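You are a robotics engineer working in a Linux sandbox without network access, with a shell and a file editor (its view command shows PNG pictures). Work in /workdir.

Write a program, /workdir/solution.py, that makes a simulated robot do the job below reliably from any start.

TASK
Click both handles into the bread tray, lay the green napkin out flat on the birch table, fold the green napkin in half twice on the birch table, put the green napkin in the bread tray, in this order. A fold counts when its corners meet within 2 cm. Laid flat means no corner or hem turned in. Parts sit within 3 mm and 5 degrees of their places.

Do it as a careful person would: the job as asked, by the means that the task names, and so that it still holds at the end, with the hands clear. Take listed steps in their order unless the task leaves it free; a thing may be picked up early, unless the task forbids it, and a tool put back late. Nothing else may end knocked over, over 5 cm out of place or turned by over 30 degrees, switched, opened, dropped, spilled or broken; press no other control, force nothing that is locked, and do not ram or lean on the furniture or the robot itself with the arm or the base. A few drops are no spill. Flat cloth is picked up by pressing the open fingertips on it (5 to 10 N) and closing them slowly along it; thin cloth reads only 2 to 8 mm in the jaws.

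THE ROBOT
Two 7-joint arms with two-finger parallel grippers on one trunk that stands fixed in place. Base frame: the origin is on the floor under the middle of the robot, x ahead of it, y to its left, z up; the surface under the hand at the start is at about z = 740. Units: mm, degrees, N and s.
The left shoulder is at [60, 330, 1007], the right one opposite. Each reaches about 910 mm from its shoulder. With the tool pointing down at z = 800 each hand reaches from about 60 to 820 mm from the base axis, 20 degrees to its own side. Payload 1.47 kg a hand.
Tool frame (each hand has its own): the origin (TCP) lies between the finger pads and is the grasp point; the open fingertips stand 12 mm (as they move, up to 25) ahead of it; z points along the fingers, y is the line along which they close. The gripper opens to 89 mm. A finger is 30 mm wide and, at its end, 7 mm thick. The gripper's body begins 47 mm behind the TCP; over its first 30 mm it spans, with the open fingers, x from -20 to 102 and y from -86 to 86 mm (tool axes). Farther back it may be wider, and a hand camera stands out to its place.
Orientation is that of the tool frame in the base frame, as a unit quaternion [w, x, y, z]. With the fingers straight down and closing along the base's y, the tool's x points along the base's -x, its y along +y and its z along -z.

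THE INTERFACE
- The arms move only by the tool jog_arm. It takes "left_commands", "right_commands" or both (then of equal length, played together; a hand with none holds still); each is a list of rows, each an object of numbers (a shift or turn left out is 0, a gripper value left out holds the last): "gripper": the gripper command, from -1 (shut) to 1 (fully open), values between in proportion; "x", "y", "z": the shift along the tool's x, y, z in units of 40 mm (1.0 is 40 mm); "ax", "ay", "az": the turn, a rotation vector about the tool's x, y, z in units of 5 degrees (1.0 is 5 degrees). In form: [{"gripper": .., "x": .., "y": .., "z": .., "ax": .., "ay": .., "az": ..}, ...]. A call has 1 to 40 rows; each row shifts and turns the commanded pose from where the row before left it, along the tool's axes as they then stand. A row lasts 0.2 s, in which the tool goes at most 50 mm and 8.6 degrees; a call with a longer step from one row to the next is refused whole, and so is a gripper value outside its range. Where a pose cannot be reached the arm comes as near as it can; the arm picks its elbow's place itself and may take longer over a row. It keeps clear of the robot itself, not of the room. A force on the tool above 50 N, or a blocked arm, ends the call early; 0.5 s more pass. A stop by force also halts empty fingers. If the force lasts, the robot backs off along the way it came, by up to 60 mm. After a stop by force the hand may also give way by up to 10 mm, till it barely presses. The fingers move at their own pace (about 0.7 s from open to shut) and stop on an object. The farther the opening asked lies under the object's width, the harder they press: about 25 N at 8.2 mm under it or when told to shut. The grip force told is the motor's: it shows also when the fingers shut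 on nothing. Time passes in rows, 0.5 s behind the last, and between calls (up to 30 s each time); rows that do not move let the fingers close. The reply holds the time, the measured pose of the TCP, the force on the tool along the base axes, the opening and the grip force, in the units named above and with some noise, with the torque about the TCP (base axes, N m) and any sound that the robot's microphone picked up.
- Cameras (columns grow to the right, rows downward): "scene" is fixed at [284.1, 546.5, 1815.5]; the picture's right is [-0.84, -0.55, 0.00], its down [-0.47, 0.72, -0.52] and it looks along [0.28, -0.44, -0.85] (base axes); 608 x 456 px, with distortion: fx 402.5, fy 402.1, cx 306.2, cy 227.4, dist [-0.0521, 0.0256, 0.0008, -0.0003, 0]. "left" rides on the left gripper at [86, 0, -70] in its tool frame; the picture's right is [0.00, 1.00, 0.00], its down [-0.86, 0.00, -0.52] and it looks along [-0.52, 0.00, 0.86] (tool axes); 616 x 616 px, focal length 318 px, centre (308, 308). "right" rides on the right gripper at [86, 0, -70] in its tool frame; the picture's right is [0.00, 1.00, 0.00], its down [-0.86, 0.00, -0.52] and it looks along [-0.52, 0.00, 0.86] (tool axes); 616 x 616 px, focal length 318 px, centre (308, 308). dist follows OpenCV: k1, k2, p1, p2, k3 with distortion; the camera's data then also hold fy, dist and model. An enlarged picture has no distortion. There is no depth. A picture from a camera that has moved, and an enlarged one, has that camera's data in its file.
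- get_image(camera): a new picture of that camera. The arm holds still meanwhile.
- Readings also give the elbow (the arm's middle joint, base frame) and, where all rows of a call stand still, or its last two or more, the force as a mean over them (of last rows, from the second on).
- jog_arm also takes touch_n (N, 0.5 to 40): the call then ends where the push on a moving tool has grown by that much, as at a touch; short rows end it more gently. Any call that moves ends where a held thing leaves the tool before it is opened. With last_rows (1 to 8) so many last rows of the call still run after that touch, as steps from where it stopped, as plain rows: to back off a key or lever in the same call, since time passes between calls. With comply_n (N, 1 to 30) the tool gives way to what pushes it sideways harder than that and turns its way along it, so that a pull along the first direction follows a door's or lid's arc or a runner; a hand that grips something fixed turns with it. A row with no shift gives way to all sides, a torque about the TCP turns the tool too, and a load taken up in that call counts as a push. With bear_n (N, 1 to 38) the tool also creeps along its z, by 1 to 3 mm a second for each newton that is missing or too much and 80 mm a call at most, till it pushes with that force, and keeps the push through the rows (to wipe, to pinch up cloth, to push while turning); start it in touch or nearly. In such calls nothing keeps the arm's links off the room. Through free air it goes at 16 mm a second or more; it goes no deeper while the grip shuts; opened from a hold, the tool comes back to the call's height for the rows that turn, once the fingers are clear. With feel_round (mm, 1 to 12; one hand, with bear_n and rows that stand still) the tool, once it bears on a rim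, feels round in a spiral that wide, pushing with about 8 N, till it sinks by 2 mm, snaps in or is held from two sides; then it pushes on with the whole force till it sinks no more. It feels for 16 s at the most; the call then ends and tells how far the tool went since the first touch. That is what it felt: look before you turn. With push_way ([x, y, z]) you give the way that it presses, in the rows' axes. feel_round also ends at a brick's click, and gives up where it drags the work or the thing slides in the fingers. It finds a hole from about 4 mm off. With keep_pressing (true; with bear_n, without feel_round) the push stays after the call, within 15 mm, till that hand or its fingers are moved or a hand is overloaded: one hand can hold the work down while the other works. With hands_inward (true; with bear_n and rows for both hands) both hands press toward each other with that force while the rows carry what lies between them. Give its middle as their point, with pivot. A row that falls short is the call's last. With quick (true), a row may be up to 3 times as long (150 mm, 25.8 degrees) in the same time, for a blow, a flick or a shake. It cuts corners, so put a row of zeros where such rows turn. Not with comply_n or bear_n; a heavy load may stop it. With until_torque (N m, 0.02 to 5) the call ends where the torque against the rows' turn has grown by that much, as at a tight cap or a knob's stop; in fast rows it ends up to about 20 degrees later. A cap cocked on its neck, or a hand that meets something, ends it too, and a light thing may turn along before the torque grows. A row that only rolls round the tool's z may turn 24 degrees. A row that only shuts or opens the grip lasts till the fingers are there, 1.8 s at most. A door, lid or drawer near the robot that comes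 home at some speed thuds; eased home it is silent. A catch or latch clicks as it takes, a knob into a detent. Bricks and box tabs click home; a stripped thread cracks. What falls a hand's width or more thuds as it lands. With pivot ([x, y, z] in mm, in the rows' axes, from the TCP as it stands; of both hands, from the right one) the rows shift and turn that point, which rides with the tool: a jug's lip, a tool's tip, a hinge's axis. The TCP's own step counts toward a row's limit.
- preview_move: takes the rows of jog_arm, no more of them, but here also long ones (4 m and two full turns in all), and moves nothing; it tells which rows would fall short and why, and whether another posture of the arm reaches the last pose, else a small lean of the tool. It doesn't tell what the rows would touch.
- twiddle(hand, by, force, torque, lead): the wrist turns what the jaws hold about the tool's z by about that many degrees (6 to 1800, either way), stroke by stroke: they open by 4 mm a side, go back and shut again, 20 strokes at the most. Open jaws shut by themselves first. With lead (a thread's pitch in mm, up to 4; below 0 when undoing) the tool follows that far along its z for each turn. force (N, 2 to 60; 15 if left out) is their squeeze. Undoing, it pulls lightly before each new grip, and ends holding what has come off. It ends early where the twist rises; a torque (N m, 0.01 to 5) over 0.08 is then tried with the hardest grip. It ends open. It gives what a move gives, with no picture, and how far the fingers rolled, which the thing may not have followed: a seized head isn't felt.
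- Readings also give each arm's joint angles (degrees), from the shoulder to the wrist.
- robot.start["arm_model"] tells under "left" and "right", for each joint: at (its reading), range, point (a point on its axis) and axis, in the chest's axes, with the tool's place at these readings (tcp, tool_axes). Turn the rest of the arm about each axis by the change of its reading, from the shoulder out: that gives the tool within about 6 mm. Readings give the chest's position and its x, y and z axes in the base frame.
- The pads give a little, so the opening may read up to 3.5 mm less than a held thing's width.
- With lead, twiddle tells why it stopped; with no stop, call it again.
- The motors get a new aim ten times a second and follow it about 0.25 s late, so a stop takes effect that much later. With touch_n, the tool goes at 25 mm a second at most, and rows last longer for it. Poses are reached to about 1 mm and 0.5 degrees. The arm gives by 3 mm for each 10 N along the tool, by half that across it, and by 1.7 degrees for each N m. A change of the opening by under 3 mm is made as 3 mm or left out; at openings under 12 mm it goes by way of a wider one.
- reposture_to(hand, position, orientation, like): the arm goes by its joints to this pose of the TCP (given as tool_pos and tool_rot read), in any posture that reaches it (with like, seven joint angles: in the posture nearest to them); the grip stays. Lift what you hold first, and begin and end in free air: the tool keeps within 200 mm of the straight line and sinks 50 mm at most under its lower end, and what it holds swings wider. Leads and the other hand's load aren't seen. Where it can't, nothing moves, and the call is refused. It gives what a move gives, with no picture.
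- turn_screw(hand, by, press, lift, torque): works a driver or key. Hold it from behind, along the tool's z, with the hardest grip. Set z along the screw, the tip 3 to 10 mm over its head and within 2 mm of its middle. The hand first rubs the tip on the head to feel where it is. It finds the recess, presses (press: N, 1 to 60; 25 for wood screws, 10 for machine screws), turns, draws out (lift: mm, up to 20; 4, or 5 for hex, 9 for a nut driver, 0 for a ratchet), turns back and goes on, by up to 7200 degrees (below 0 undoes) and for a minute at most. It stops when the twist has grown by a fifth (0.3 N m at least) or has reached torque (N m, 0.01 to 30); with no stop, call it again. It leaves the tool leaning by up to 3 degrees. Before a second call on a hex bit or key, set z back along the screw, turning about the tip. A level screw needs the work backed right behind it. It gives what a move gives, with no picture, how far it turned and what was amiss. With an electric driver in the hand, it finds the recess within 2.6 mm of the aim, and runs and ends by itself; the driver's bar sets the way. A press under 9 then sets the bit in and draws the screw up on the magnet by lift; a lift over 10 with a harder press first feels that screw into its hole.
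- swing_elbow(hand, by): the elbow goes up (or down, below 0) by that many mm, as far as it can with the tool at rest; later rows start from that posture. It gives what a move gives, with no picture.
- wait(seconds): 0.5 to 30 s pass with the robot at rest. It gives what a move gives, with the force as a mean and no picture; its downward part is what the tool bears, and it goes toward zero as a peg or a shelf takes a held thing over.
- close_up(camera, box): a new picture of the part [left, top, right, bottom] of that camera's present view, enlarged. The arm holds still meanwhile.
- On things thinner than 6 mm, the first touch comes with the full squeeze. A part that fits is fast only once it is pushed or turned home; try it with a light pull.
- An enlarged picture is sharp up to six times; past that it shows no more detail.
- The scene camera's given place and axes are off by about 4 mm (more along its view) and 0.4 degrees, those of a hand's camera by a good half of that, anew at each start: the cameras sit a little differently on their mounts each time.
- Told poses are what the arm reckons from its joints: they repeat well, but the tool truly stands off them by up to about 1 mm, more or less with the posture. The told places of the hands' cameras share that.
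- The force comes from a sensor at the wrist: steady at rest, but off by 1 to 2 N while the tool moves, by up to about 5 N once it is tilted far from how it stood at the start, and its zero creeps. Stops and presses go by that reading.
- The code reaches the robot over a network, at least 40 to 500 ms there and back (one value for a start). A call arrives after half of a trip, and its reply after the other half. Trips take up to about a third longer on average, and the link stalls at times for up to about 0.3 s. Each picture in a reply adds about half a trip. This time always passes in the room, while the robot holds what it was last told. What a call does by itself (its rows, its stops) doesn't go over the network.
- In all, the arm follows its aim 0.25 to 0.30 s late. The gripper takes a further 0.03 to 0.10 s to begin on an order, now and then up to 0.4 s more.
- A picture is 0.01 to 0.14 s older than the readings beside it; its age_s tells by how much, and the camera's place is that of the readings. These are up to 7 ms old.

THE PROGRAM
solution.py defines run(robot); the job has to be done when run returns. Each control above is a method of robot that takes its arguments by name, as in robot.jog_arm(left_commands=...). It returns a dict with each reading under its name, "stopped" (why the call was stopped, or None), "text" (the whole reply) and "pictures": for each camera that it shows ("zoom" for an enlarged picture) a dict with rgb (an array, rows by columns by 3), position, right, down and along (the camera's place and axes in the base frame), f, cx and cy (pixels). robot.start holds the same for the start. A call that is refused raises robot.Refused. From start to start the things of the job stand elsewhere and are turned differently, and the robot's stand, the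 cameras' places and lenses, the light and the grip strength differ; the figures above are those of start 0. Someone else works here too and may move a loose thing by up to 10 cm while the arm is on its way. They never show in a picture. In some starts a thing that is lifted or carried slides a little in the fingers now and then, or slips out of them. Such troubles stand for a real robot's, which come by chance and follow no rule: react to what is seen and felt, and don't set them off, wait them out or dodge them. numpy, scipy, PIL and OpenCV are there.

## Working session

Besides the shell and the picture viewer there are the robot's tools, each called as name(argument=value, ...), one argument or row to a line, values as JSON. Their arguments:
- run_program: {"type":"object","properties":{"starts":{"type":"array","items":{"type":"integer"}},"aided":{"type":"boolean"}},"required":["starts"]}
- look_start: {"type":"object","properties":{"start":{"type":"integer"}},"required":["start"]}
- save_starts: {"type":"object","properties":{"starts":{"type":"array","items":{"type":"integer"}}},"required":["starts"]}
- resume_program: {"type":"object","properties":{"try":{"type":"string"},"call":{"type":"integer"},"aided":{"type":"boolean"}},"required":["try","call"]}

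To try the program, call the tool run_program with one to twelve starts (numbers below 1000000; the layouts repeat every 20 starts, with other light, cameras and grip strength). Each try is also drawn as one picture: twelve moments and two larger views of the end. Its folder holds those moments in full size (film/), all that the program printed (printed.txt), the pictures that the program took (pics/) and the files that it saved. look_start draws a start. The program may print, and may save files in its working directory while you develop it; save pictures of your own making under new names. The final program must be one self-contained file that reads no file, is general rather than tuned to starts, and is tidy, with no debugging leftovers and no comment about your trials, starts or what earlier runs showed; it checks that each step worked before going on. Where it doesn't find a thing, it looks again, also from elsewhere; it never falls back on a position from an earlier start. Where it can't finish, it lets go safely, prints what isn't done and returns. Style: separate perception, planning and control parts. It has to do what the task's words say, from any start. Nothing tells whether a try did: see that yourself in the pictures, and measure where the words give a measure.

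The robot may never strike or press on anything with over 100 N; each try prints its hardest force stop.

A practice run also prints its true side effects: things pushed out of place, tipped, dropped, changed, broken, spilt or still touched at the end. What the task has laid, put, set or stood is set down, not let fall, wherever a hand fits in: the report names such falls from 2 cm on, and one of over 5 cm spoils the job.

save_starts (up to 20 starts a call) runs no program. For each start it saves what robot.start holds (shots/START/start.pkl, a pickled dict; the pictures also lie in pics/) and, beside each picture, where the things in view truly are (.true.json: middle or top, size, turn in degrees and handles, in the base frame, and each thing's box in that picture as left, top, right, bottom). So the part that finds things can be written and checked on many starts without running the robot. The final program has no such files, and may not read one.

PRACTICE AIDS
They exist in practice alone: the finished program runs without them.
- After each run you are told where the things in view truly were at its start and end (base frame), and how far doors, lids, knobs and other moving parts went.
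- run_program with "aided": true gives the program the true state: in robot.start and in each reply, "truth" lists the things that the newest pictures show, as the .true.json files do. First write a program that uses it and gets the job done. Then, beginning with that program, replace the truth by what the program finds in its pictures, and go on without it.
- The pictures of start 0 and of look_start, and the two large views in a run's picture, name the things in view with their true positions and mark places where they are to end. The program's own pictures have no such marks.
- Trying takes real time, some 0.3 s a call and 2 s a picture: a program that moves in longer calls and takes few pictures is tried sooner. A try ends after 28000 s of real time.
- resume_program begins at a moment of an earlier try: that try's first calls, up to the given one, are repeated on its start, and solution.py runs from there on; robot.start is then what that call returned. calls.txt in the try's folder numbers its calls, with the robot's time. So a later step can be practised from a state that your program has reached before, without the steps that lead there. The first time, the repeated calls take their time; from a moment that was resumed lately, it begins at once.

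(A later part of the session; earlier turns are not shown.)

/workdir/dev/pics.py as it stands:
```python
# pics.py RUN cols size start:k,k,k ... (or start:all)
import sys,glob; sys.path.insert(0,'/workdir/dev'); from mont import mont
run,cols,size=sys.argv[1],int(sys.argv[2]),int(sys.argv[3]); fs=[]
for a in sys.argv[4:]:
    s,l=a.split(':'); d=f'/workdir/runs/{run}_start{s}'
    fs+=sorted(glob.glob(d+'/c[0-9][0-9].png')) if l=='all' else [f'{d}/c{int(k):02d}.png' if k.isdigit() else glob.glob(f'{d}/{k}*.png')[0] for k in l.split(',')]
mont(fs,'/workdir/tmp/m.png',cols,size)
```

```bash
cd /workdir; python3 dev/brief.py 031
```

```text
0: c1=.22 SHAKE Pl2.0 c2=.40 Pr4.3 c3=.46 Pl1.6 c4=.73 relay 0 342 -31 1 Pl2.3r2.0 c5=.90 relay 0 355 -2 1 Pl1.6r2.0 c6=.90 relay 0 348 -1 1 STOP:3 (right hand): the held thing left the tool; the co Pl2.0r2.0 c7=.91 relay 0 350 -3 1 Pl2.0r2.0 c8=.91 relay 0 348 -2 1 STOP:3 (right hand): the held thing left the tool; the co Pl2.0r2.0 c9=.90 relay 0 345 -2 1 STOP:3 (right hand): the held thing left the tool; the co Pl2.3r2.0 c10=.91 relay 0 350 -2 1 Pl2.3r2.3 ath>.Trouble: the napkin does not come to lie flat
1: c1=.23 c2=.24 SHAKE Pl3.2 c3=.24 Pr2.8 c4=.28 Pl3.7 c5=.42 c6=.41 SHAKE Pl2.1 c7=.52 Pr2.1 c8=.37 c9=.39 c10=.39 SHAKE Pl2.3 c11=.30 Pr9.2 c12=.46 Pl2.3 c13=.96 relay 0 341 6 1 Pl3.2r1.6 c14=.93 relay 0 346 -4 -1 Pl2.1r2.1 c15=1.00 iron [3] STOP:2 (left hand): the held thing left the tool; the com c16=1.01 relay 1 346 -3 -1 Pl2.1r2.1 c17=1.01 iron [2] ath>.Trouble: the napkin does not come to lie flat
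2: c1=.20 SHAKE Pl1.5 c2=.36 Pr1.1 STOP:14 (right hand): the held thing left the tool; the c c3=.24 c4=.23 SHAKE Pl10.4 c5=.49 Pr2.2 c6=.49 Pl1.9 c7=.43 SHAKE Pl2.2 c8=.17 Pr3.0 STOP:11 (right hand): the arm was blocked (hand on the ot c9=.27 c10=.29 c11=.29 SHAKE Pl2.2 c12=.38 Pr2.2 c13=.43 Pl1.9 c14=.92 relay 0 313 -2 1 Pl1.9r1.9 c15=.98 iron [1] c16=.99 relay 1 352 0 1 Pl1.5r1.9 c17=1.00 flat t=431 fold 1.0 Pl2.2r1.9 c18=.50 fold 1 True t=475 fold 3.0 Pl1.9r1.9 c19=.26 fold 2 True t=518 carry Pl3.7r1.9 c20=.26
3: c1=.23 c2=.23 SHAKE Pl9.9 c3=.42 Pr1.9 STOP:10 (left hand): the held thing left the tool; the co c4=.18 c5=.19 c6=.20 SHAKE Pl1.6 c7=.22 c8=.14 SHAKE Pl1.6 c9=.23 Pr1.9 c10=.47 Pl1.9 c11=.96 relay 0 349 0 -1 Pl1.9r1.9 c12=.96 relay 0 333 0 -1 Pl1.9r1.9 c13=.99 iron [0, 3] c14=1.00 flat t=297 fold 1.0 Pl1.9r1.9 c15=.50 fold 1 True t=337 fold 3.0 Pl2.8r3.1 c16=.26 fold 2 True t=374 carry Pl3.1r10.5 c17=.26
7: c1=.22 c2=.22 SHAKE Pl2.1 c3=.36 Pr2.3 c4=.47 Pl2.1 c5=.39 c6=.39 SHAKE Pl2.1 c7=.39 Pr2.1 c8=.43 Pl1.7 c9=.83 relay 0 319 -7 1 Pl2.1r2.3 c10=.98 iron [0] c11=1.00 relay 1 352 1 1 Pl2.1r1.7 c12=.95 relay 0 344 1 -1 Pl1.7r2.3 c13=1.00 flat t=334 fold 1.0 Pl2.1r2.1 c14=.51 fold 1 True t=374 fold 3.0 Pl1.7r2.1 LEFT c15=.51 fold 2 False t=408 fold 3.6 Pl1.7r2.1 LEFT c16=.50 fold 2 False t=441 fold 2.4 Pl1.7r2.3 c17=.26 fold 2 True t=479 carry Pl2.7r3.6 c18=.28
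8: c1=.31 SHAKE Pl1.6 c2=.38 Pr2.3 c3=.45 Pl1.2 c4=.67 relay 0 318 -28 1 Pl10.4r2.0 c5=.99 iron [1] c6=.99 relay 1 349 0 1 Pl2.0r2.0 c7=1.00 iron [0] c8=1.01 flat t=238 fold 1.0 Pl2.0r1.6 c9=.51 fold 1 True t=284 fold 3.0 Pl1.6r3.6 c10=.26 fold 2 True t=328 carry Pl3.2r2.3 c11=.28
9: c1=.23 c2=.23 SHAKE Pl2.4 c3=.27 Pr2.4 c4=.36 c5=.37 c6=.36 SHAKE STOP:3 (left hand): the held thing left the tool; the com Pl0.0 c7=.36 SHAKE Pl1.9 c8=.40 Pr1.9 c9=.36 Pl1.9 c10=.39 c11=.39 SHAKE Pl1.9 c12=.39 Pr1.9 c13=.42 Pl1.9 c14=.93 relay 0 316 -3 1 Pl1.9r1.9 c15=.98 flat t=318 fold 1.0 Pl1.9r1.6 c16=.50 fold 1 True t=361 fold 3.0 Pl2.4r3.2 c17=.26 fold 2 True t=401 carry Pl4.9r2.7 c18=.27
10: c1=.27 c2=.27 SHAKE Pl2.4 c3=.36 Pr1.9 c4=.24 Pl0.0 c5=.24
11: c1=.30 c2=.29 SHAKE Pl2.2 c3=.33 Pr0.0 c4=.33 Pr3.6 c5=.54 Pl2.2 c6=.66 relay 0 259 -24 1 Pl1.4r2.2 c7=1.00 relay 0 345 0 1 Pl2.2r2.2 c8=1.00 iron [1] c9=1.00 flat t=207 fold 1.0 Pl2.2r2.2 c10=.51 fold 1 True t=245 fold 3.0 Pl2.2r2.5 c11=.26 fold 2 True t=282 carry Pl11.5r3.2 STOP:7 (left hand): the arm was blocked (arm near the oth c12=.29
12: c1=.22 c2=.21 SHAKE Pl2.3 c3=.30 Pr1.6 c4=.54 Pl2.1 c5=.95 relay 0 352 -2 1 Pl2.1r2.1 c6=.98 relay 0 344 -1 1 Pl2.1r2.1 c7=.99 iron [2] c8=1.00 flat t=185 fold 1.0 Pl2.1r2.1 c9=.50 fold 1 True t=224 fold 3.0 Pl2.3r5.2 c10=.26 fold 2 True t=259 carry Pl10.9r9.6 STOP:7 (left hand): the arm was blocked (arm near the oth c11=.28
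```

```bash
cd /workdir; cat > dev/folds.py <<'E'
import sys,glob,re,numpy as np,json
for d in sorted(glob.glob(f'/workdir/runs/{sys.argv[1]}_*'),key=lambda d:int(d.split('start')[1])):
    L=open(d+'/log.txt').read().split('\n'); last=None; out=[]
    for i,l in enumerate(L):
        if m:=re.match(r'c(\d+) \w+ area [\d.]+ true (\[.*\]) ',l): last=(int(m[1]),np.array(json.loads(m[2])))
        if l.startswith('! flat'): c=last[1]; out.append('c%d hems %s'%(last[0],np.linalg.norm(c-np.roll(c,1,0),axis=1).round().astype(int)))
        if l.startswith('! fold 1 True'):
            c0=c; c=last[1]; 
            near=sorted(np.argsort(c0[:,0])[:2],key=lambda k:c0[k,1]); far=sorted(np.argsort(c0[:,0])[2:],key=lambda k:c0[k,1])
            out.append('| F1 near %s far %s'%(c[near[0]]-c[near[1]],c[far[0]]-c[far[1]])); order=[far[0],near[0],near[1]]; base=far[1]
        if l.startswith('! fold 2 True'): c=last[1]; out.append('| F2 '+' '.join(str(c[k]-c[base]) for k in order)+' max %d'%max(np.linalg.norm(a-b) for a in c for b in c))
    if out and 'F2' in out[-1]: c=last[1]; out.append('| end '+' '.join(str(c[k]-c[base]) for k in order)+' max %d'%max(np.linalg.norm(a-b) for a in c for b in c))
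    if out: print(d.split('start')[1]+':',re.sub(r'\[ +','[',re.sub(' +',' ',' '.join(out))))
E
python3 dev/folds.py 031; tail -5 runs/031_start10/log.txt | cut -c1-250; tail -3 runs/031_start10/calls.txt; cat runs/031_start10/printed.txt | tail; python3 dev/pics.py 031 5 380 0:5,6 1:15,16,17 12:8,9,10,11 11:11 8:9,10,11 3:16,17
```

```text
2: c17 hems [347 349 352 351] | F1 near [11 -4 10] far [0 -5 4] | F2 [2 -6 -1] [-9 1 -1] [-15 -1 3] max 18 | end [6 1 0] [-16 1 5] [-28 12 3] max 35
3: c14 hems [348 350 352 353] | F1 near [3 -7 1] far [-2 4 5] | F2 [-1 4 0] [-6 -4 16] [-9 0 16] max 18 | end [46 -36 25] [21 -49 41] [14 -16 41] max 67
7: c13 hems [356 350 345 354] | F1 near [8 4 8] far [-2 -7 1] | F2 [1 -8 0] [-4 1 5] [-129 -158 7] max 204 | end [3 -2 0] [4 -3 7] [-18 3 2] max 23
8: c8 hems [348 350 349 350] | F1 near [5 -8 7] far [0 -12 8] | F2 [1 -9 3] [1 -8 4] [-97 -149 2] max 177 | end [10 -10 4] [46 -39 -8] [-33 -106 -6] max 111
9: c15 hems [340 351 341 350] | F1 near [4 -11 11] far [-6 9 -1] | F2 [-5 6 -1] [14 -13 -4] [14 -4 7] max 27 | end [16 18 2] [15 8 9] [8 19 19] max 28
11: c9 hems [346 354 353 351] | F1 near [2 2 2] far [1 -5 2] | F2 [1 -4 1] [4 -3 1] [-3 -4 6] max 8 | end [-42 -125 -4] [-26 -131 -6] [-2 -28 4] max 133
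12: c8 hems [353 350 353 347] | F1 near [1 -11 12] far [1 5 1] | F2 [0 4 1] [5 -10 1] [3 -4 11] max 14 | end [-47 -101 0] [-14 -138 11] [10 -2 16] max 139
> pinched False {'l': ([366.0, 148.0], -42, 0.0)}
    #36 t=78.7 jog_arm  | l [365.3, 147.4, 770.6, 227.8, -0.7, 0.8] F[-0.4, 0.2, 0.4] M[-0.05, -0.08, 0.01] g36.0/0
    #37 t=80.0 jog_arm  | l [365.4, 147.9, 861.0, 227.8, -0.7, 0.7] F[-0.3, 0.3, 0.0] M[-0.05, -0.03, 0.0] g36.0/0
    #38 t=82.7 jog_arm  | l [421.5, 148.5, 1170.3, 153.3, 13.7, -6.7] F[-0.5, 0.4, 0.1] M[-0.06, -0.04, -0.02] g88.8/0
c05 left area 0.24 true [[326, 243, 759], [315, 0, 741], [314, -121, 747], [387, 139, 743]] 0.25
38 82.7 s jog_arm
39 82.9 s get_image
40 83.3 s close_up
```

View /workdir/tmp/m.png

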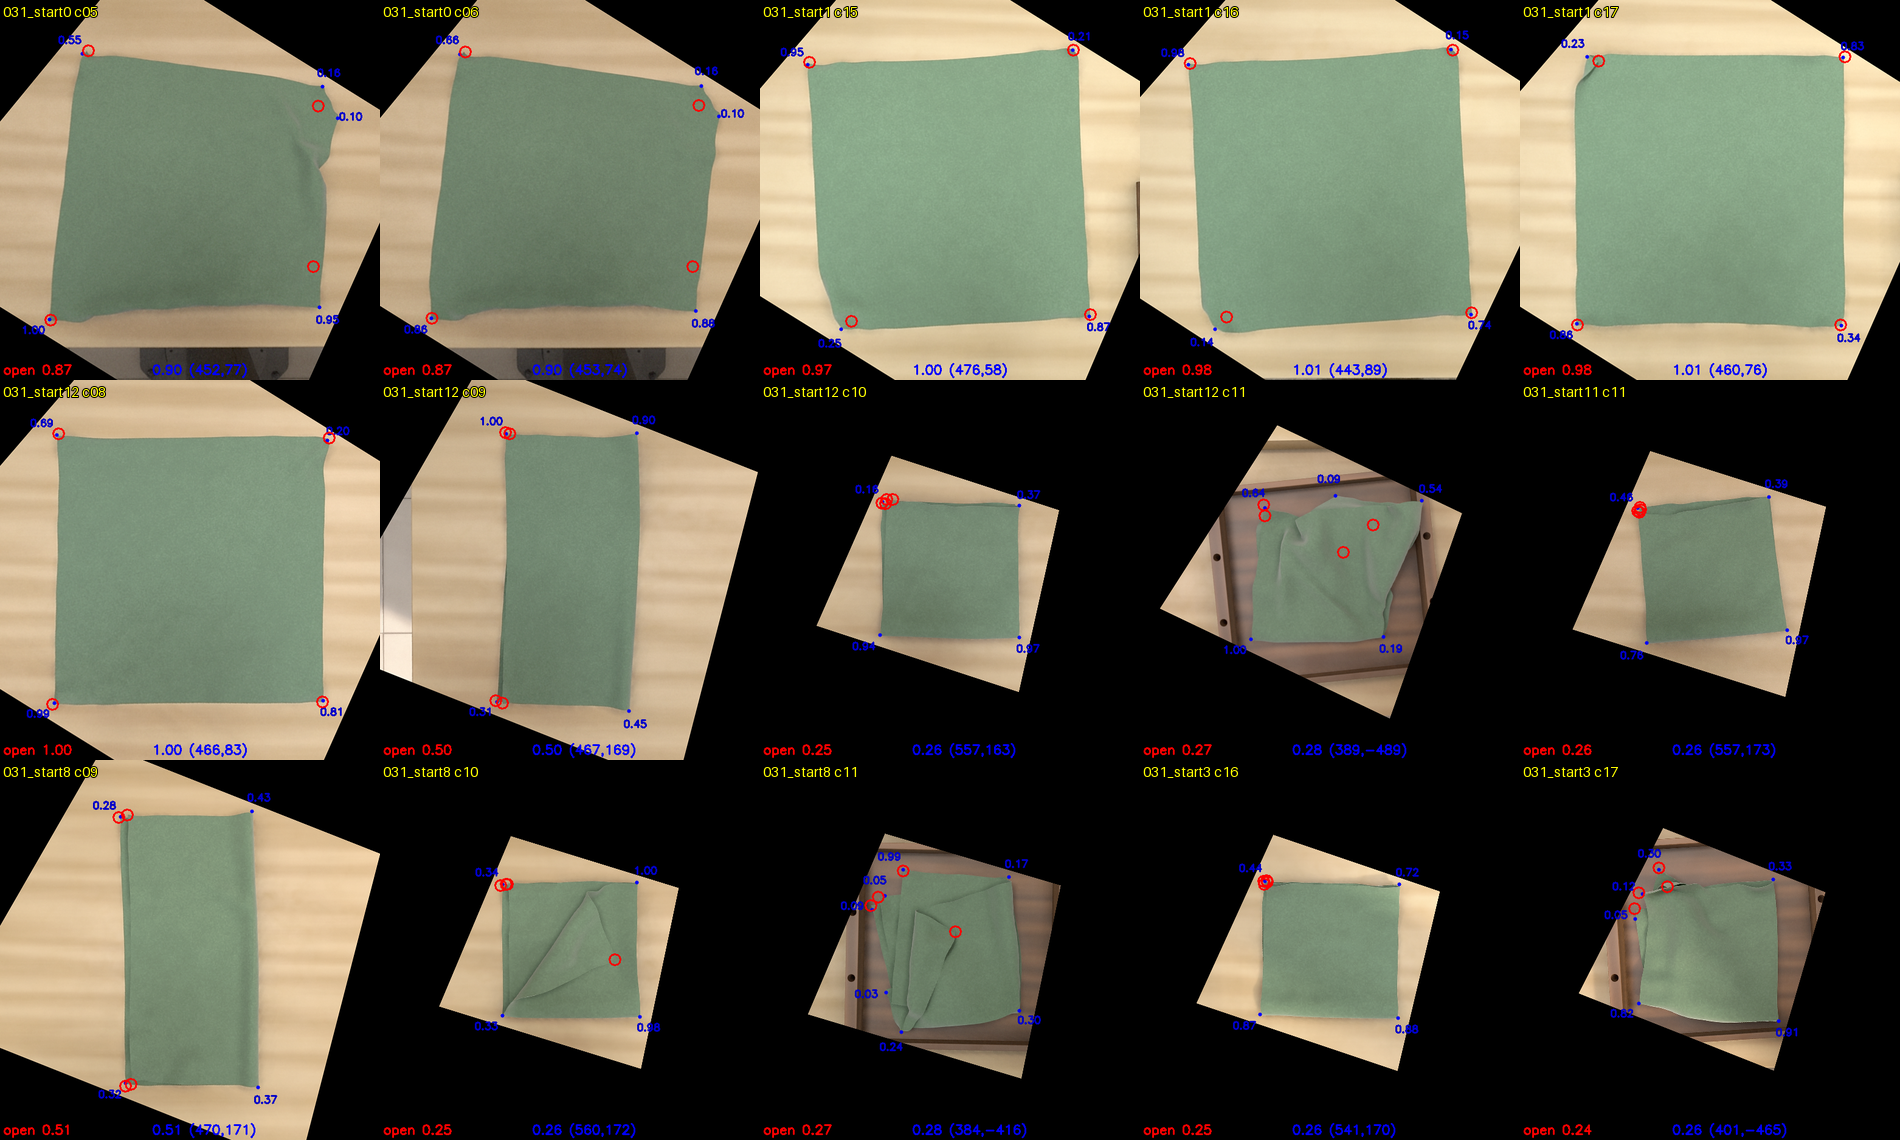

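```bash
cd /workdir; cat > dev/grips.py <<'E'
import sys,glob,re,numpy as np,json
for d in sorted(glob.glob(f'/workdir/runs/{sys.argv[1]}_*'),key=lambda d:int(d.split('start')[1])):
    P={}; out=[]; n=0
    for l in open(d+'/log.txt'):
        for h,p in re.findall(r'\| (.) (\[[^]]*\])',l): P[h]=np.array(json.loads(p))
        if l.startswith('> fold'): out.append('\n   '+l[2:].strip()); n=0; held=False
        if l.startswith('> carry'): break
        if l.startswith('> pinched'): held=True
        if out and held and l.startswith(('> left behind','> corner')) and '[[' in l:
            n+=1
            if n in (1,3):
                c=np.array(json.loads(l[l.index('[['):]))
                out.append('|')
                for h in 'lr':
                    o=c-(P[h][:3]-[0,0,24.3]); out+=[h+str(x.round().astype(int)) for x in o if np.linalg.norm(x)<70]
    if out: print(d.split('start')[1]+':',re.sub(r'\[ +','[',re.sub(r'(?<=\S) +',' ',' '.join(out))))
E
python3 dev/grips.py 031; grep -B3 -A1 "arm near" runs/031_start11/log.txt | sed -E 's/ [FM]\[[^]]*\]//g' | cut -c1-260; for s in 11 12; do grep -B2 "fold 2 True" runs/031_start$s/log.txt | cut -c1-150; grep -E " 2[58][0-9]\.. s close" runs/031_start$s/calls.txt; done
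```

```text
2: 
   fold 1.0 | l[17 0 0] r[1 -1 0] | l[16 0 0] r[0 -1 -1] 
   fold 3.0 | l[0 9 8] l[0 12 12] | l[0 9 8] l[0 12 13]
3: 
   fold 1.0 | l[12 1 6] r[0 0 24] | l[12 -1 6] r[0 0 24] 
   fold 3.0 | l[0 6 -1] l[0 8 -4] | l[0 6 0] l[0 8 -4]
7: 
   fold 1.0 | l[0 0 11] r[-12 -1 -1] | l[0 0 11] r[-12 -2 -2] 
   fold 3.0 | l[-1 14 12] 
   fold 3.6 | l[-1 15 13] 
   fold 2.4 | l[-2 17 11] | l[-1 16 11]
8: 
   fold 1.0 | l[14 -1 -1] r[-6 0 10] | l[14 -1 0] r[-6 0 11] 
   fold 3.0 | l[0 0 7] | l[1 0 7]
9: 
   fold 1.0 | l[10 -1 8] r[-6 -1 2] | l[9 -1 7] r[-6 -1 2] 
   fold 3.0 | l[-1 8 -1] l[0 -7 25] | l[0 8 0] l[0 -7 25]
11: 
   fold 1.0 | l[10 0 3] r[-13 0 -1] | l[11 0 4] r[-12 0 -1] 
   fold 3.0 | l[0 8 11] l[0 2 15] | l[0 9 11] l[0 3 15]
12: 
   fold 1.0 | l[2 -1 16] r[-11 0 -1] | l[2 -1 16] r[-12 0 -1] 
   fold 3.0 | l[-1 11 -1] l[0 3 26] | l[-1 11 -1] l[0 2 27]
    #150 t=292.6 jog_arm {'bear_n': 10} | l [492.5, 239.2, 766.6, 274.9, 2.6, 0.1] g11.5/24 | r [505.6, 92.0, 766.5, 95.4, 2.3, 1.2] g6.1/11
    #151 t=293.8 jog_arm  | l [491.5, 239.6, 770.4, 274.9, 2.1, 0.3] g11.5/24 | r [505.1, 90.6, 769.4, 95.2, 2.0, 0.8] g3.2/25
> pinched True {'l': ([491.0, 241.0], -175, 11.5), 'r': ([507.0, 88.0], -175, 3.2)}
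    #152 t=295.8 jog_arm  | l [567.3, 239.3, 849.7, 269.7, 0.1, -0.2] g11.5/24 | r [569.6, 92.8, 849.5, 90.2, -0.4, -9.2] g2.9/25 left hand out of reach, approached as far as the arm can: row 7 (row 7: the arm would meet the other arm; short by 8.0 mm and 0.0 
    #153 t=299.3 jog_arm  | l [457.1, -151.6, 1003.5, 269.7, -0.2, 0.1] g11.5/23 | r [456.8, -300.6, 1005.0, 89.8, 0.1, -0.1] g2.9/25 stops so far: 1
c11 left area 0.26 true [[639, 265, 745], [636, 264, 745], [635, 268, 744], [632, 264, 750]] 0.26
q  t=282 [[477, 74], [656, 97], [641, 269], [461, 255]] sides [180. 173. 180. 182.] gaps [2. 2. 4. 1.] waves [1. 1. 1. 1.] cr [24. 48. 49. 24.]
! fold 2 True t=282
145 282.6 s close_up
c10 left area 0.26 true [[648, 245, 752], [645, 249, 741], [645, 253, 742], [650, 239, 742]] 0.25
q  t=259 [[465, 73], [644, 75], [649, 255], [471, 252]] sides [178. 180. 177. 179.] gaps [4. 1. 5. 0.] waves [0. 2. 2. 2.] cr [23. 58. 47. 22.]
! fold 2 True t=259
136 259.9 s close_up
```

```bash
cd /workdir && wc -l parts/*.py && cat parts/00_head.py parts/10_see.py parts/12_see_cloth.py
```

```text
  105 parts/00_head.py
  146 parts/10_see.py
  217 parts/11_see_parts.py
   79 parts/12_see_cloth.py
   82 parts/20_plan.py
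  118 parts/21_plan_cloth.py
  105 parts/30_ctl.py
   61 parts/31_ctl_cloth.py
    3 parts/39_job.py
  238 parts/40_handles.py
  252 parts/50_napkin.py
 1406 total
"""Fit two handles to a bread tray, then flatten, fold and put away a napkin.

The file has five parts: geometry, perception (pictures to measurements),
planning (measurements to poses), control (poses to motion) and the job.
Lengths are in mm, angles in degrees, all in the robot's base frame.
"""
import math
import re
from dataclasses import dataclass

import cv2
import numpy as np
from scipy import ndimage
from scipy.optimize import least_squares
from scipy.spatial.transform import Rotation

HANDS = ("left", "right")
SHOULDER = {"left": np.array([60., 330., 1007.]), "right": np.array([60., -330., 1007.])}
CAMERA_IN_TOOL = np.array([86., 0., -70.])
FULL_OPENING = 88.9
FINGERTIP = 24.5        # how far the nearly shut fingertips stand ahead of the TCP
TABLE = 740.

NAPKIN = 350.           # side of the napkin
TRAY_SIZE = (272., 256.)
TRAY_FLOOR, RIM = 748., 772.
SOCKET_OFFSET = 128.5   # from the tray's middle to the holes of an end wall
PEG_SPACING = 80.
COLLAR, PEG_TIP = 41., 61.      # below the axis of a handle's bar
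BLOCK_TOP = 766.


class Trouble(Exception):
    """A step that cannot be finished."""


# ---------------------------------------------------------------- geometry
# A pose is [x, y, z, yaw, lean_x, lean_y]. The yaw is not wrapped, so that it
# tells where the wrist is in its range; at 180 the hand camera is on the far
# side. The lean is the fingers' tilt from straight down, as a vector.

def unit(v):
    v = np.asarray(v, float)
    return v / max(np.linalg.norm(v), 1e-9)


def heading(v):
    return math.degrees(math.atan2(v[1], v[0]))


def direction(degrees):
    return np.array([math.cos(math.radians(degrees)), math.sin(math.radians(degrees))])


def left_of(v):
    return np.array([-v[1], v[0]])


def nearest_turn(angle, target, period=360.):
    return angle + period * round((target - angle) / period)


def angle_between(a, b):
    return math.degrees(math.acos(np.clip(unit(a) @ unit(b), -1., 1.)))


def distance(a, b):
    return float(np.linalg.norm(np.asarray(a, float) - b))


def pose(xy, z, yaw, lean=(0., 0.)):
    return np.array([xy[0], xy[1], z, yaw, lean[0], lean[1]], float)


def lean_matrix(lean):
    return Rotation.from_rotvec([lean[1], -lean[0], 0.], degrees=True).as_matrix()


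def tool_axes(p):
    turn = Rotation.from_euler("z", p[3], degrees=True).as_matrix()
    return lean_matrix(p[4:6]) @ turn @ np.diag([-1., 1., -1.])


def pose_of(place, axes, near_yaw):
    """The pose with these tool axes, its yaw as near as can be to a given one."""
    lean = unit(axes[:2, 2]) * angle_between(axes[:, 2], [0, 0, -1])
    yaw = heading(-(lean_matrix(lean).T @ axes)[:, 0])
    return pose(place, place[2], nearest_turn(yaw, near_yaw), lean)


def fit_line(points):
    """Middle, direction (first point to last) and largest miss of a line fit."""
    middle = points.mean(0)
    along = np.linalg.svd(points - middle, full_matrices=False)[2][0]
    if along @ (points[-1] - points[0]) < 0:
        along = -along
    return middle, along, float(np.abs((points - middle) @ left_of(along)).max())


def crossing(p, u, q, v):
    """Where the line through p along u meets the line through q along v."""
    across = u @ left_of(v)
    return p + u * ((q - p) @ left_of(v)) / across if abs(across) > 1e-3 else (p + q) / 2


# -------------------------------------------------------------- perception

class Picture:
    """A hand camera's picture with its geometry and colour measures."""

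    def __init__(self, data):
        self.rgb = np.asarray(data["rgb"])
        self.position = np.array(data["position"], float)
        self.axes = np.array([data["right"], data["down"], data["along"]], float)
        self.focal = data["f"]
        self.centre = np.array([data["cx"], data["cy"]]) - .5
        soft = cv2.GaussianBlur(self.rgb.astype(np.float32), (0, 0), 1.) + 4.
        self.brightness = soft.mean(2)
        self.green = np.log(soft[..., 1] / soft[..., 0])
        self.yellow = np.log(soft[..., 1] / soft[..., 2])
        self.wood = (self.yellow > .22) & (self.green < -.07) & (self.green > -.4)
        lit = self.wood & (self.brightness > 90)
        self.wood_green = float(np.median(self.green[lit])) if lit.sum() > 2000 else -.21

    def pixels(self, points):
        local = (np.asarray(points, float) - self.position) @ self.axes.T
        return self.centre + self.focal * local[..., :2] / np.maximum(local[..., 2:], 1e-3)

    def rays(self, pixels):
        flat = (np.asarray(pixels, float) - self.centre) / self.focal
        return np.concatenate([flat, np.ones_like(flat[..., :1])], -1) @ self.axes

    def on_level(self, pixels, z):
        rays = self.rays(pixels)
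        scale = (z - self.position[2]) / np.minimum(rays[..., 2:], -1e-3)
        return self.position[:2] + scale * rays[..., :2]

    def sample(self, image, xy, z):
        """The image's values at the places xy on the level z (0 outside it)."""
        xy = np.asarray(xy, float)
        uv = self.pixels(np.concatenate([xy, np.full_like(xy[..., :1], z)], -1))
        return ndimage.map_coordinates(image.astype(np.float32), [uv[..., 1], uv[..., 0]], order=1)


def cloth_mask(picture):
    """Pixels of the largest green patch, or None."""
    excess = picture.green - picture.wood_green
    sure = (excess > .29) & (picture.yellow > .1) & (picture.brightness > 25)
    sure = ndimage.binary_opening(sure, iterations=2)
    if sure.sum() < 150:
        return None
    likely = (excess > .14) & (excess + picture.yellow > .31) & (picture.brightness > 18)
    likely &= ndimage.distance_transform_edt(~sure) < picture.focal / 18
    likely = ndimage.binary_opening(ndimage.binary_closing(np.pad(likely, 3, "edge"), iterations=2))[3:-3, 3:-3]
    labels, count = ndimage.label(likely)
    if not count:
        return None
    sizes = ndimage.sum(sure, labels, range(1, count + 1))
    return ndimage.binary_fill_holes(labels == 1 + np.argmax(sizes))


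@dataclass
class Corner:
    """A point of the cloth's outline that juts out."""
    index: int              # place along the outline
    tip: np.ndarray
    ahead: np.ndarray       # directions of the two edges that leave the tip
    back: np.ndarray
    run_ahead: float        # how far these edges stay straight
    run_back: float
    angle: float
    blunt: float            # how far the outline stays short of the tip
    crease: float           # strength of the folds seen near the tip
    clean: float            # 0 to 1: how like a bare, single corner it looks

    @property
    def inward(self):
        return unit(self.ahead + self.back)


class Cloth:
    """The napkin's outline on the table, one point a millimetre, anticlockwise."""

    def __init__(self, picture, mask, level=TABLE + 1):
        self.picture, self.mask, self.level = picture, mask, level
        contours, _ = cv2.findContours(mask.astype(np.uint8), cv2.RETR_EXTERNAL, cv2.CHAIN_APPROX_NONE)
        pixels = max(contours, key=len)[:, 0].astype(float)
        points = picture.on_level(ndimage.gaussian_filter1d(pixels, 1.2, axis=0, mode="wrap"), level)
        if cv2.contourArea(points.astype(np.float32), oriented=True) < 0:
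            points = points[::-1]
        closed = np.vstack([points, points[:1]])
        run = np.r_[0, np.cumsum(np.linalg.norm(np.diff(closed, axis=0), axis=1))]
        steps = np.arange(0, run[-1], 1.)
        self.outline = np.column_stack([np.interp(steps, run, closed[:, k]) for k in (0, 1)])
        moments = cv2.moments(self.outline.astype(np.float32))
        self.area = moments["m00"]
        self.middle = np.array([moments["m10"], moments["m01"]]) / max(self.area, 1.)
        self.creases = self._crease_image()
        self.corners = self._find_corners()

    def span(self, first, last):
        step = 1 if last >= first else -1
        return self.outline[np.arange(first, last + step, step) % len(self.outline)]

    def depth(self, xy):
        """How far the place lies inside the outline (below 0: outside)."""
        return cv2.pointPolygonTest(self.outline.astype(np.float32), (float(xy[0]), float(xy[1])), True)

    def crease_near(self, tip, ahead, back, reach):
        """The strength of the folds seen within reach of a corner."""
        a, b = np.meshgrid(np.arange(reach), np.arange(reach))
        patch = (tip + a[..., None] * ahead + b[..., None] * back)[np.hypot(a, b) < reach]
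        return float(np.percentile(self.picture.sample(self.creases, patch, self.level), 98))

    def _crease_image(self):
        """Change of log brightness per mm inside the cloth."""
        pixel = distance(self.picture.position, np.r_[self.middle, self.level]) / self.picture.focal
        inner = ndimage.binary_erosion(self.mask, iterations=int(3 + 3.5 / pixel))
        slope = ndimage.gaussian_gradient_magnitude(np.log(self.picture.brightness), .8 / pixel)
        return slope / pixel * inner

    def _straight_run(self, index, step):
        for length in range(30, int(NAPKIN) + 20, 10):
            if fit_line(self.span(index + 4 * step, index + length * step))[2] > 2.5 + length / 80:
                return length - 10.
        return NAPKIN

    def _find_corners(self):
        ahead = np.roll(self.outline, -14, 0) - self.outline
        back = np.roll(self.outline, 14, 0) - self.outline
        inner = np.degrees(np.arctan2(ahead[:, 0] * back[:, 1] - ahead[:, 1] * back[:, 0],
                                      (ahead * back).sum(1))) % 360
        inner = ndimage.gaussian_filter1d(inner, 1., mode="wrap")
        peaks = (inner == ndimage.minimum_filter1d(inner, 25, mode="wrap")) & (inner < 150)
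        return [self._describe(int(i)) for i in np.flatnonzero(peaks)]

    def _describe(self, index):
        p, ahead, miss_ahead = fit_line(self.span(index + 4, index + 26))
        q, back, miss_back = fit_line(self.span(index - 4, index - 26))
        tip = crossing(p, ahead, q, back)
        blunt = float(np.linalg.norm(self.span(index - 8, index + 8) - tip, axis=1).min())
        if blunt > 4:
            tip = self.outline[index]
        angle = angle_between(ahead, back)
        crease = self.crease_near(tip, ahead, back, 45.)
        flaws = np.array([(angle - 90) / 16, max(blunt - 1.3, 0) / 1.5,
                          max(max(miss_ahead, miss_back) - .8, 0) / 1.5, min(max(crease - .02, 0) / .04, 1.4)])
        return Corner(index, tip, ahead, back, self._straight_run(index, 1), self._straight_run(index, -1),
                      angle, blunt, crease, float(1 / (1 + flaws @ flaws)))


class Quad:
    """The four straight sides that fit the cloth's outline best.

    Its corners run anticlockwise: near right, far right, far left, near left."""

    def __init__(self, cloth):
        box = cv2.boxPoints(cv2.minAreaRect(cloth.outline.astype(np.float32))).astype(float)
        box = np.array(sorted(box, key=lambda corner: heading(corner - box.mean(0))))
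        if heading(box[0] - box.mean(0)) > -90:
            box = np.roll(box, 1, 0)
        lines, self.waves = [], []
        for a, b in zip(box, np.roll(box, -1, 0)):
            along = unit(b - a)
            local = (cloth.outline - a) @ np.c_[along, left_of(along)] / distance(a, b)
            beside = (abs(local[:, 0] - .5) < .36) & ((cloth.outline - box.mean(0)) @ left_of(along) < 0)
            points = cloth.outline[beside] if beside.sum() > 10 else np.array([a, b])
            fit = cv2.fitLine(points.astype(np.float32), cv2.DIST_HUBER, 0, .01, .01).ravel().astype(float)
            lines.append((fit[2:], fit[:2]))
            self.waves.append(float(np.abs((points - fit[2:]) @ left_of(fit[:2])).max()))
        self.corners = np.array([crossing(*lines[k - 1], *lines[k]) for k in range(4)])
        self.sides = np.linalg.norm(np.roll(self.corners, -1, 0) - self.corners, axis=1)
        self.gaps = np.array([-cloth.depth(corner) for corner in self.corners])
        self.middle = self.corners.mean(0)
        self.creases = np.array([cloth.crease_near(self.corners[k], *self.hems(k), 55. + 2 * max(self.gaps[k], 0))
                                 for k in range(4)])

    def hems(self, k):
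        """Directions from a corner to the next one and to the one before."""
        return unit(self.corners[(k + 1) % 4] - self.corners[k]), unit(self.corners[k - 1] - self.corners[k])

    def misfit(self, depth, width):
        """How far the outline is from a clean rectangle of this size."""
        return max(np.abs(self.sides - [depth, width, depth, width]).max(), max(self.waves), self.gaps.max())


def edge_offset(picture, mask, tip, along, inward, stretch, reach=22.):
    """How far inward of its expected line the cloth's edge runs beside a corner, or None."""
    across = np.arange(-reach, reach + 6, .5)
    xy = tip + np.arange(*stretch, 2.)[:, None, None] * along + across[:, None] * inward
    inside = picture.sample(mask, xy, TABLE + 2) > .5
    usable = inside.any(1) & ~inside[:, 0]
    return float(np.median(across[inside.argmax(1)][usable])) if usable.mean() > .6 else None


def corner_near(picture, tip, along, inward):
    """The square corner of the cloth near an expected one, or None; along and inward are its hems."""
    mask = cloth_mask(picture)
    for _ in range(2):
        if mask is None:
            return None
        offsets = [edge_offset(picture, mask, tip, along, inward, (8, 38)),
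                   edge_offset(picture, mask, tip, inward, along, (14, 44))]
        if None in offsets:
            return None
        tip = tip + offsets[0] * inward + offsets[1] * along
    return tip


def cloth_left(picture, place, out, along):
    """Whether cloth still lies on the table where an edge was taken up."""
    mask = cloth_mask(picture)
    a, b = np.meshgrid(np.arange(-8., 56., 2.), np.arange(-5., 29., 2.))
    xy = place + a[..., None] * along + b[..., None] * out
    return mask is not None and picture.sample(mask, xy, TABLE + 2).mean() > .1


def finger_offset(picture, tcp, axes):
    """How far to the tool's side the picture shows the fingers, against where they are."""
    offsets = np.arange(-70., 70.1, .25)
    shifts = []
    for ahead in (4., 7., 10.):
        uv = picture.pixels(tcp + np.c_[np.full_like(offsets, 15.), offsets, np.full_like(offsets, ahead)] @ axes.T)
        light = np.log(ndimage.map_coordinates(picture.brightness, uv[:, ::-1].T, order=1))
        steps = np.gradient(ndimage.gaussian_filter1d(light, 1.))
        mirrored = np.correlate(steps, -steps[::-1], "same")
        shifts.append(offsets[np.argmax(mirrored * (abs(offsets) < 12))] / 2)
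    return float(np.median(shifts))
```

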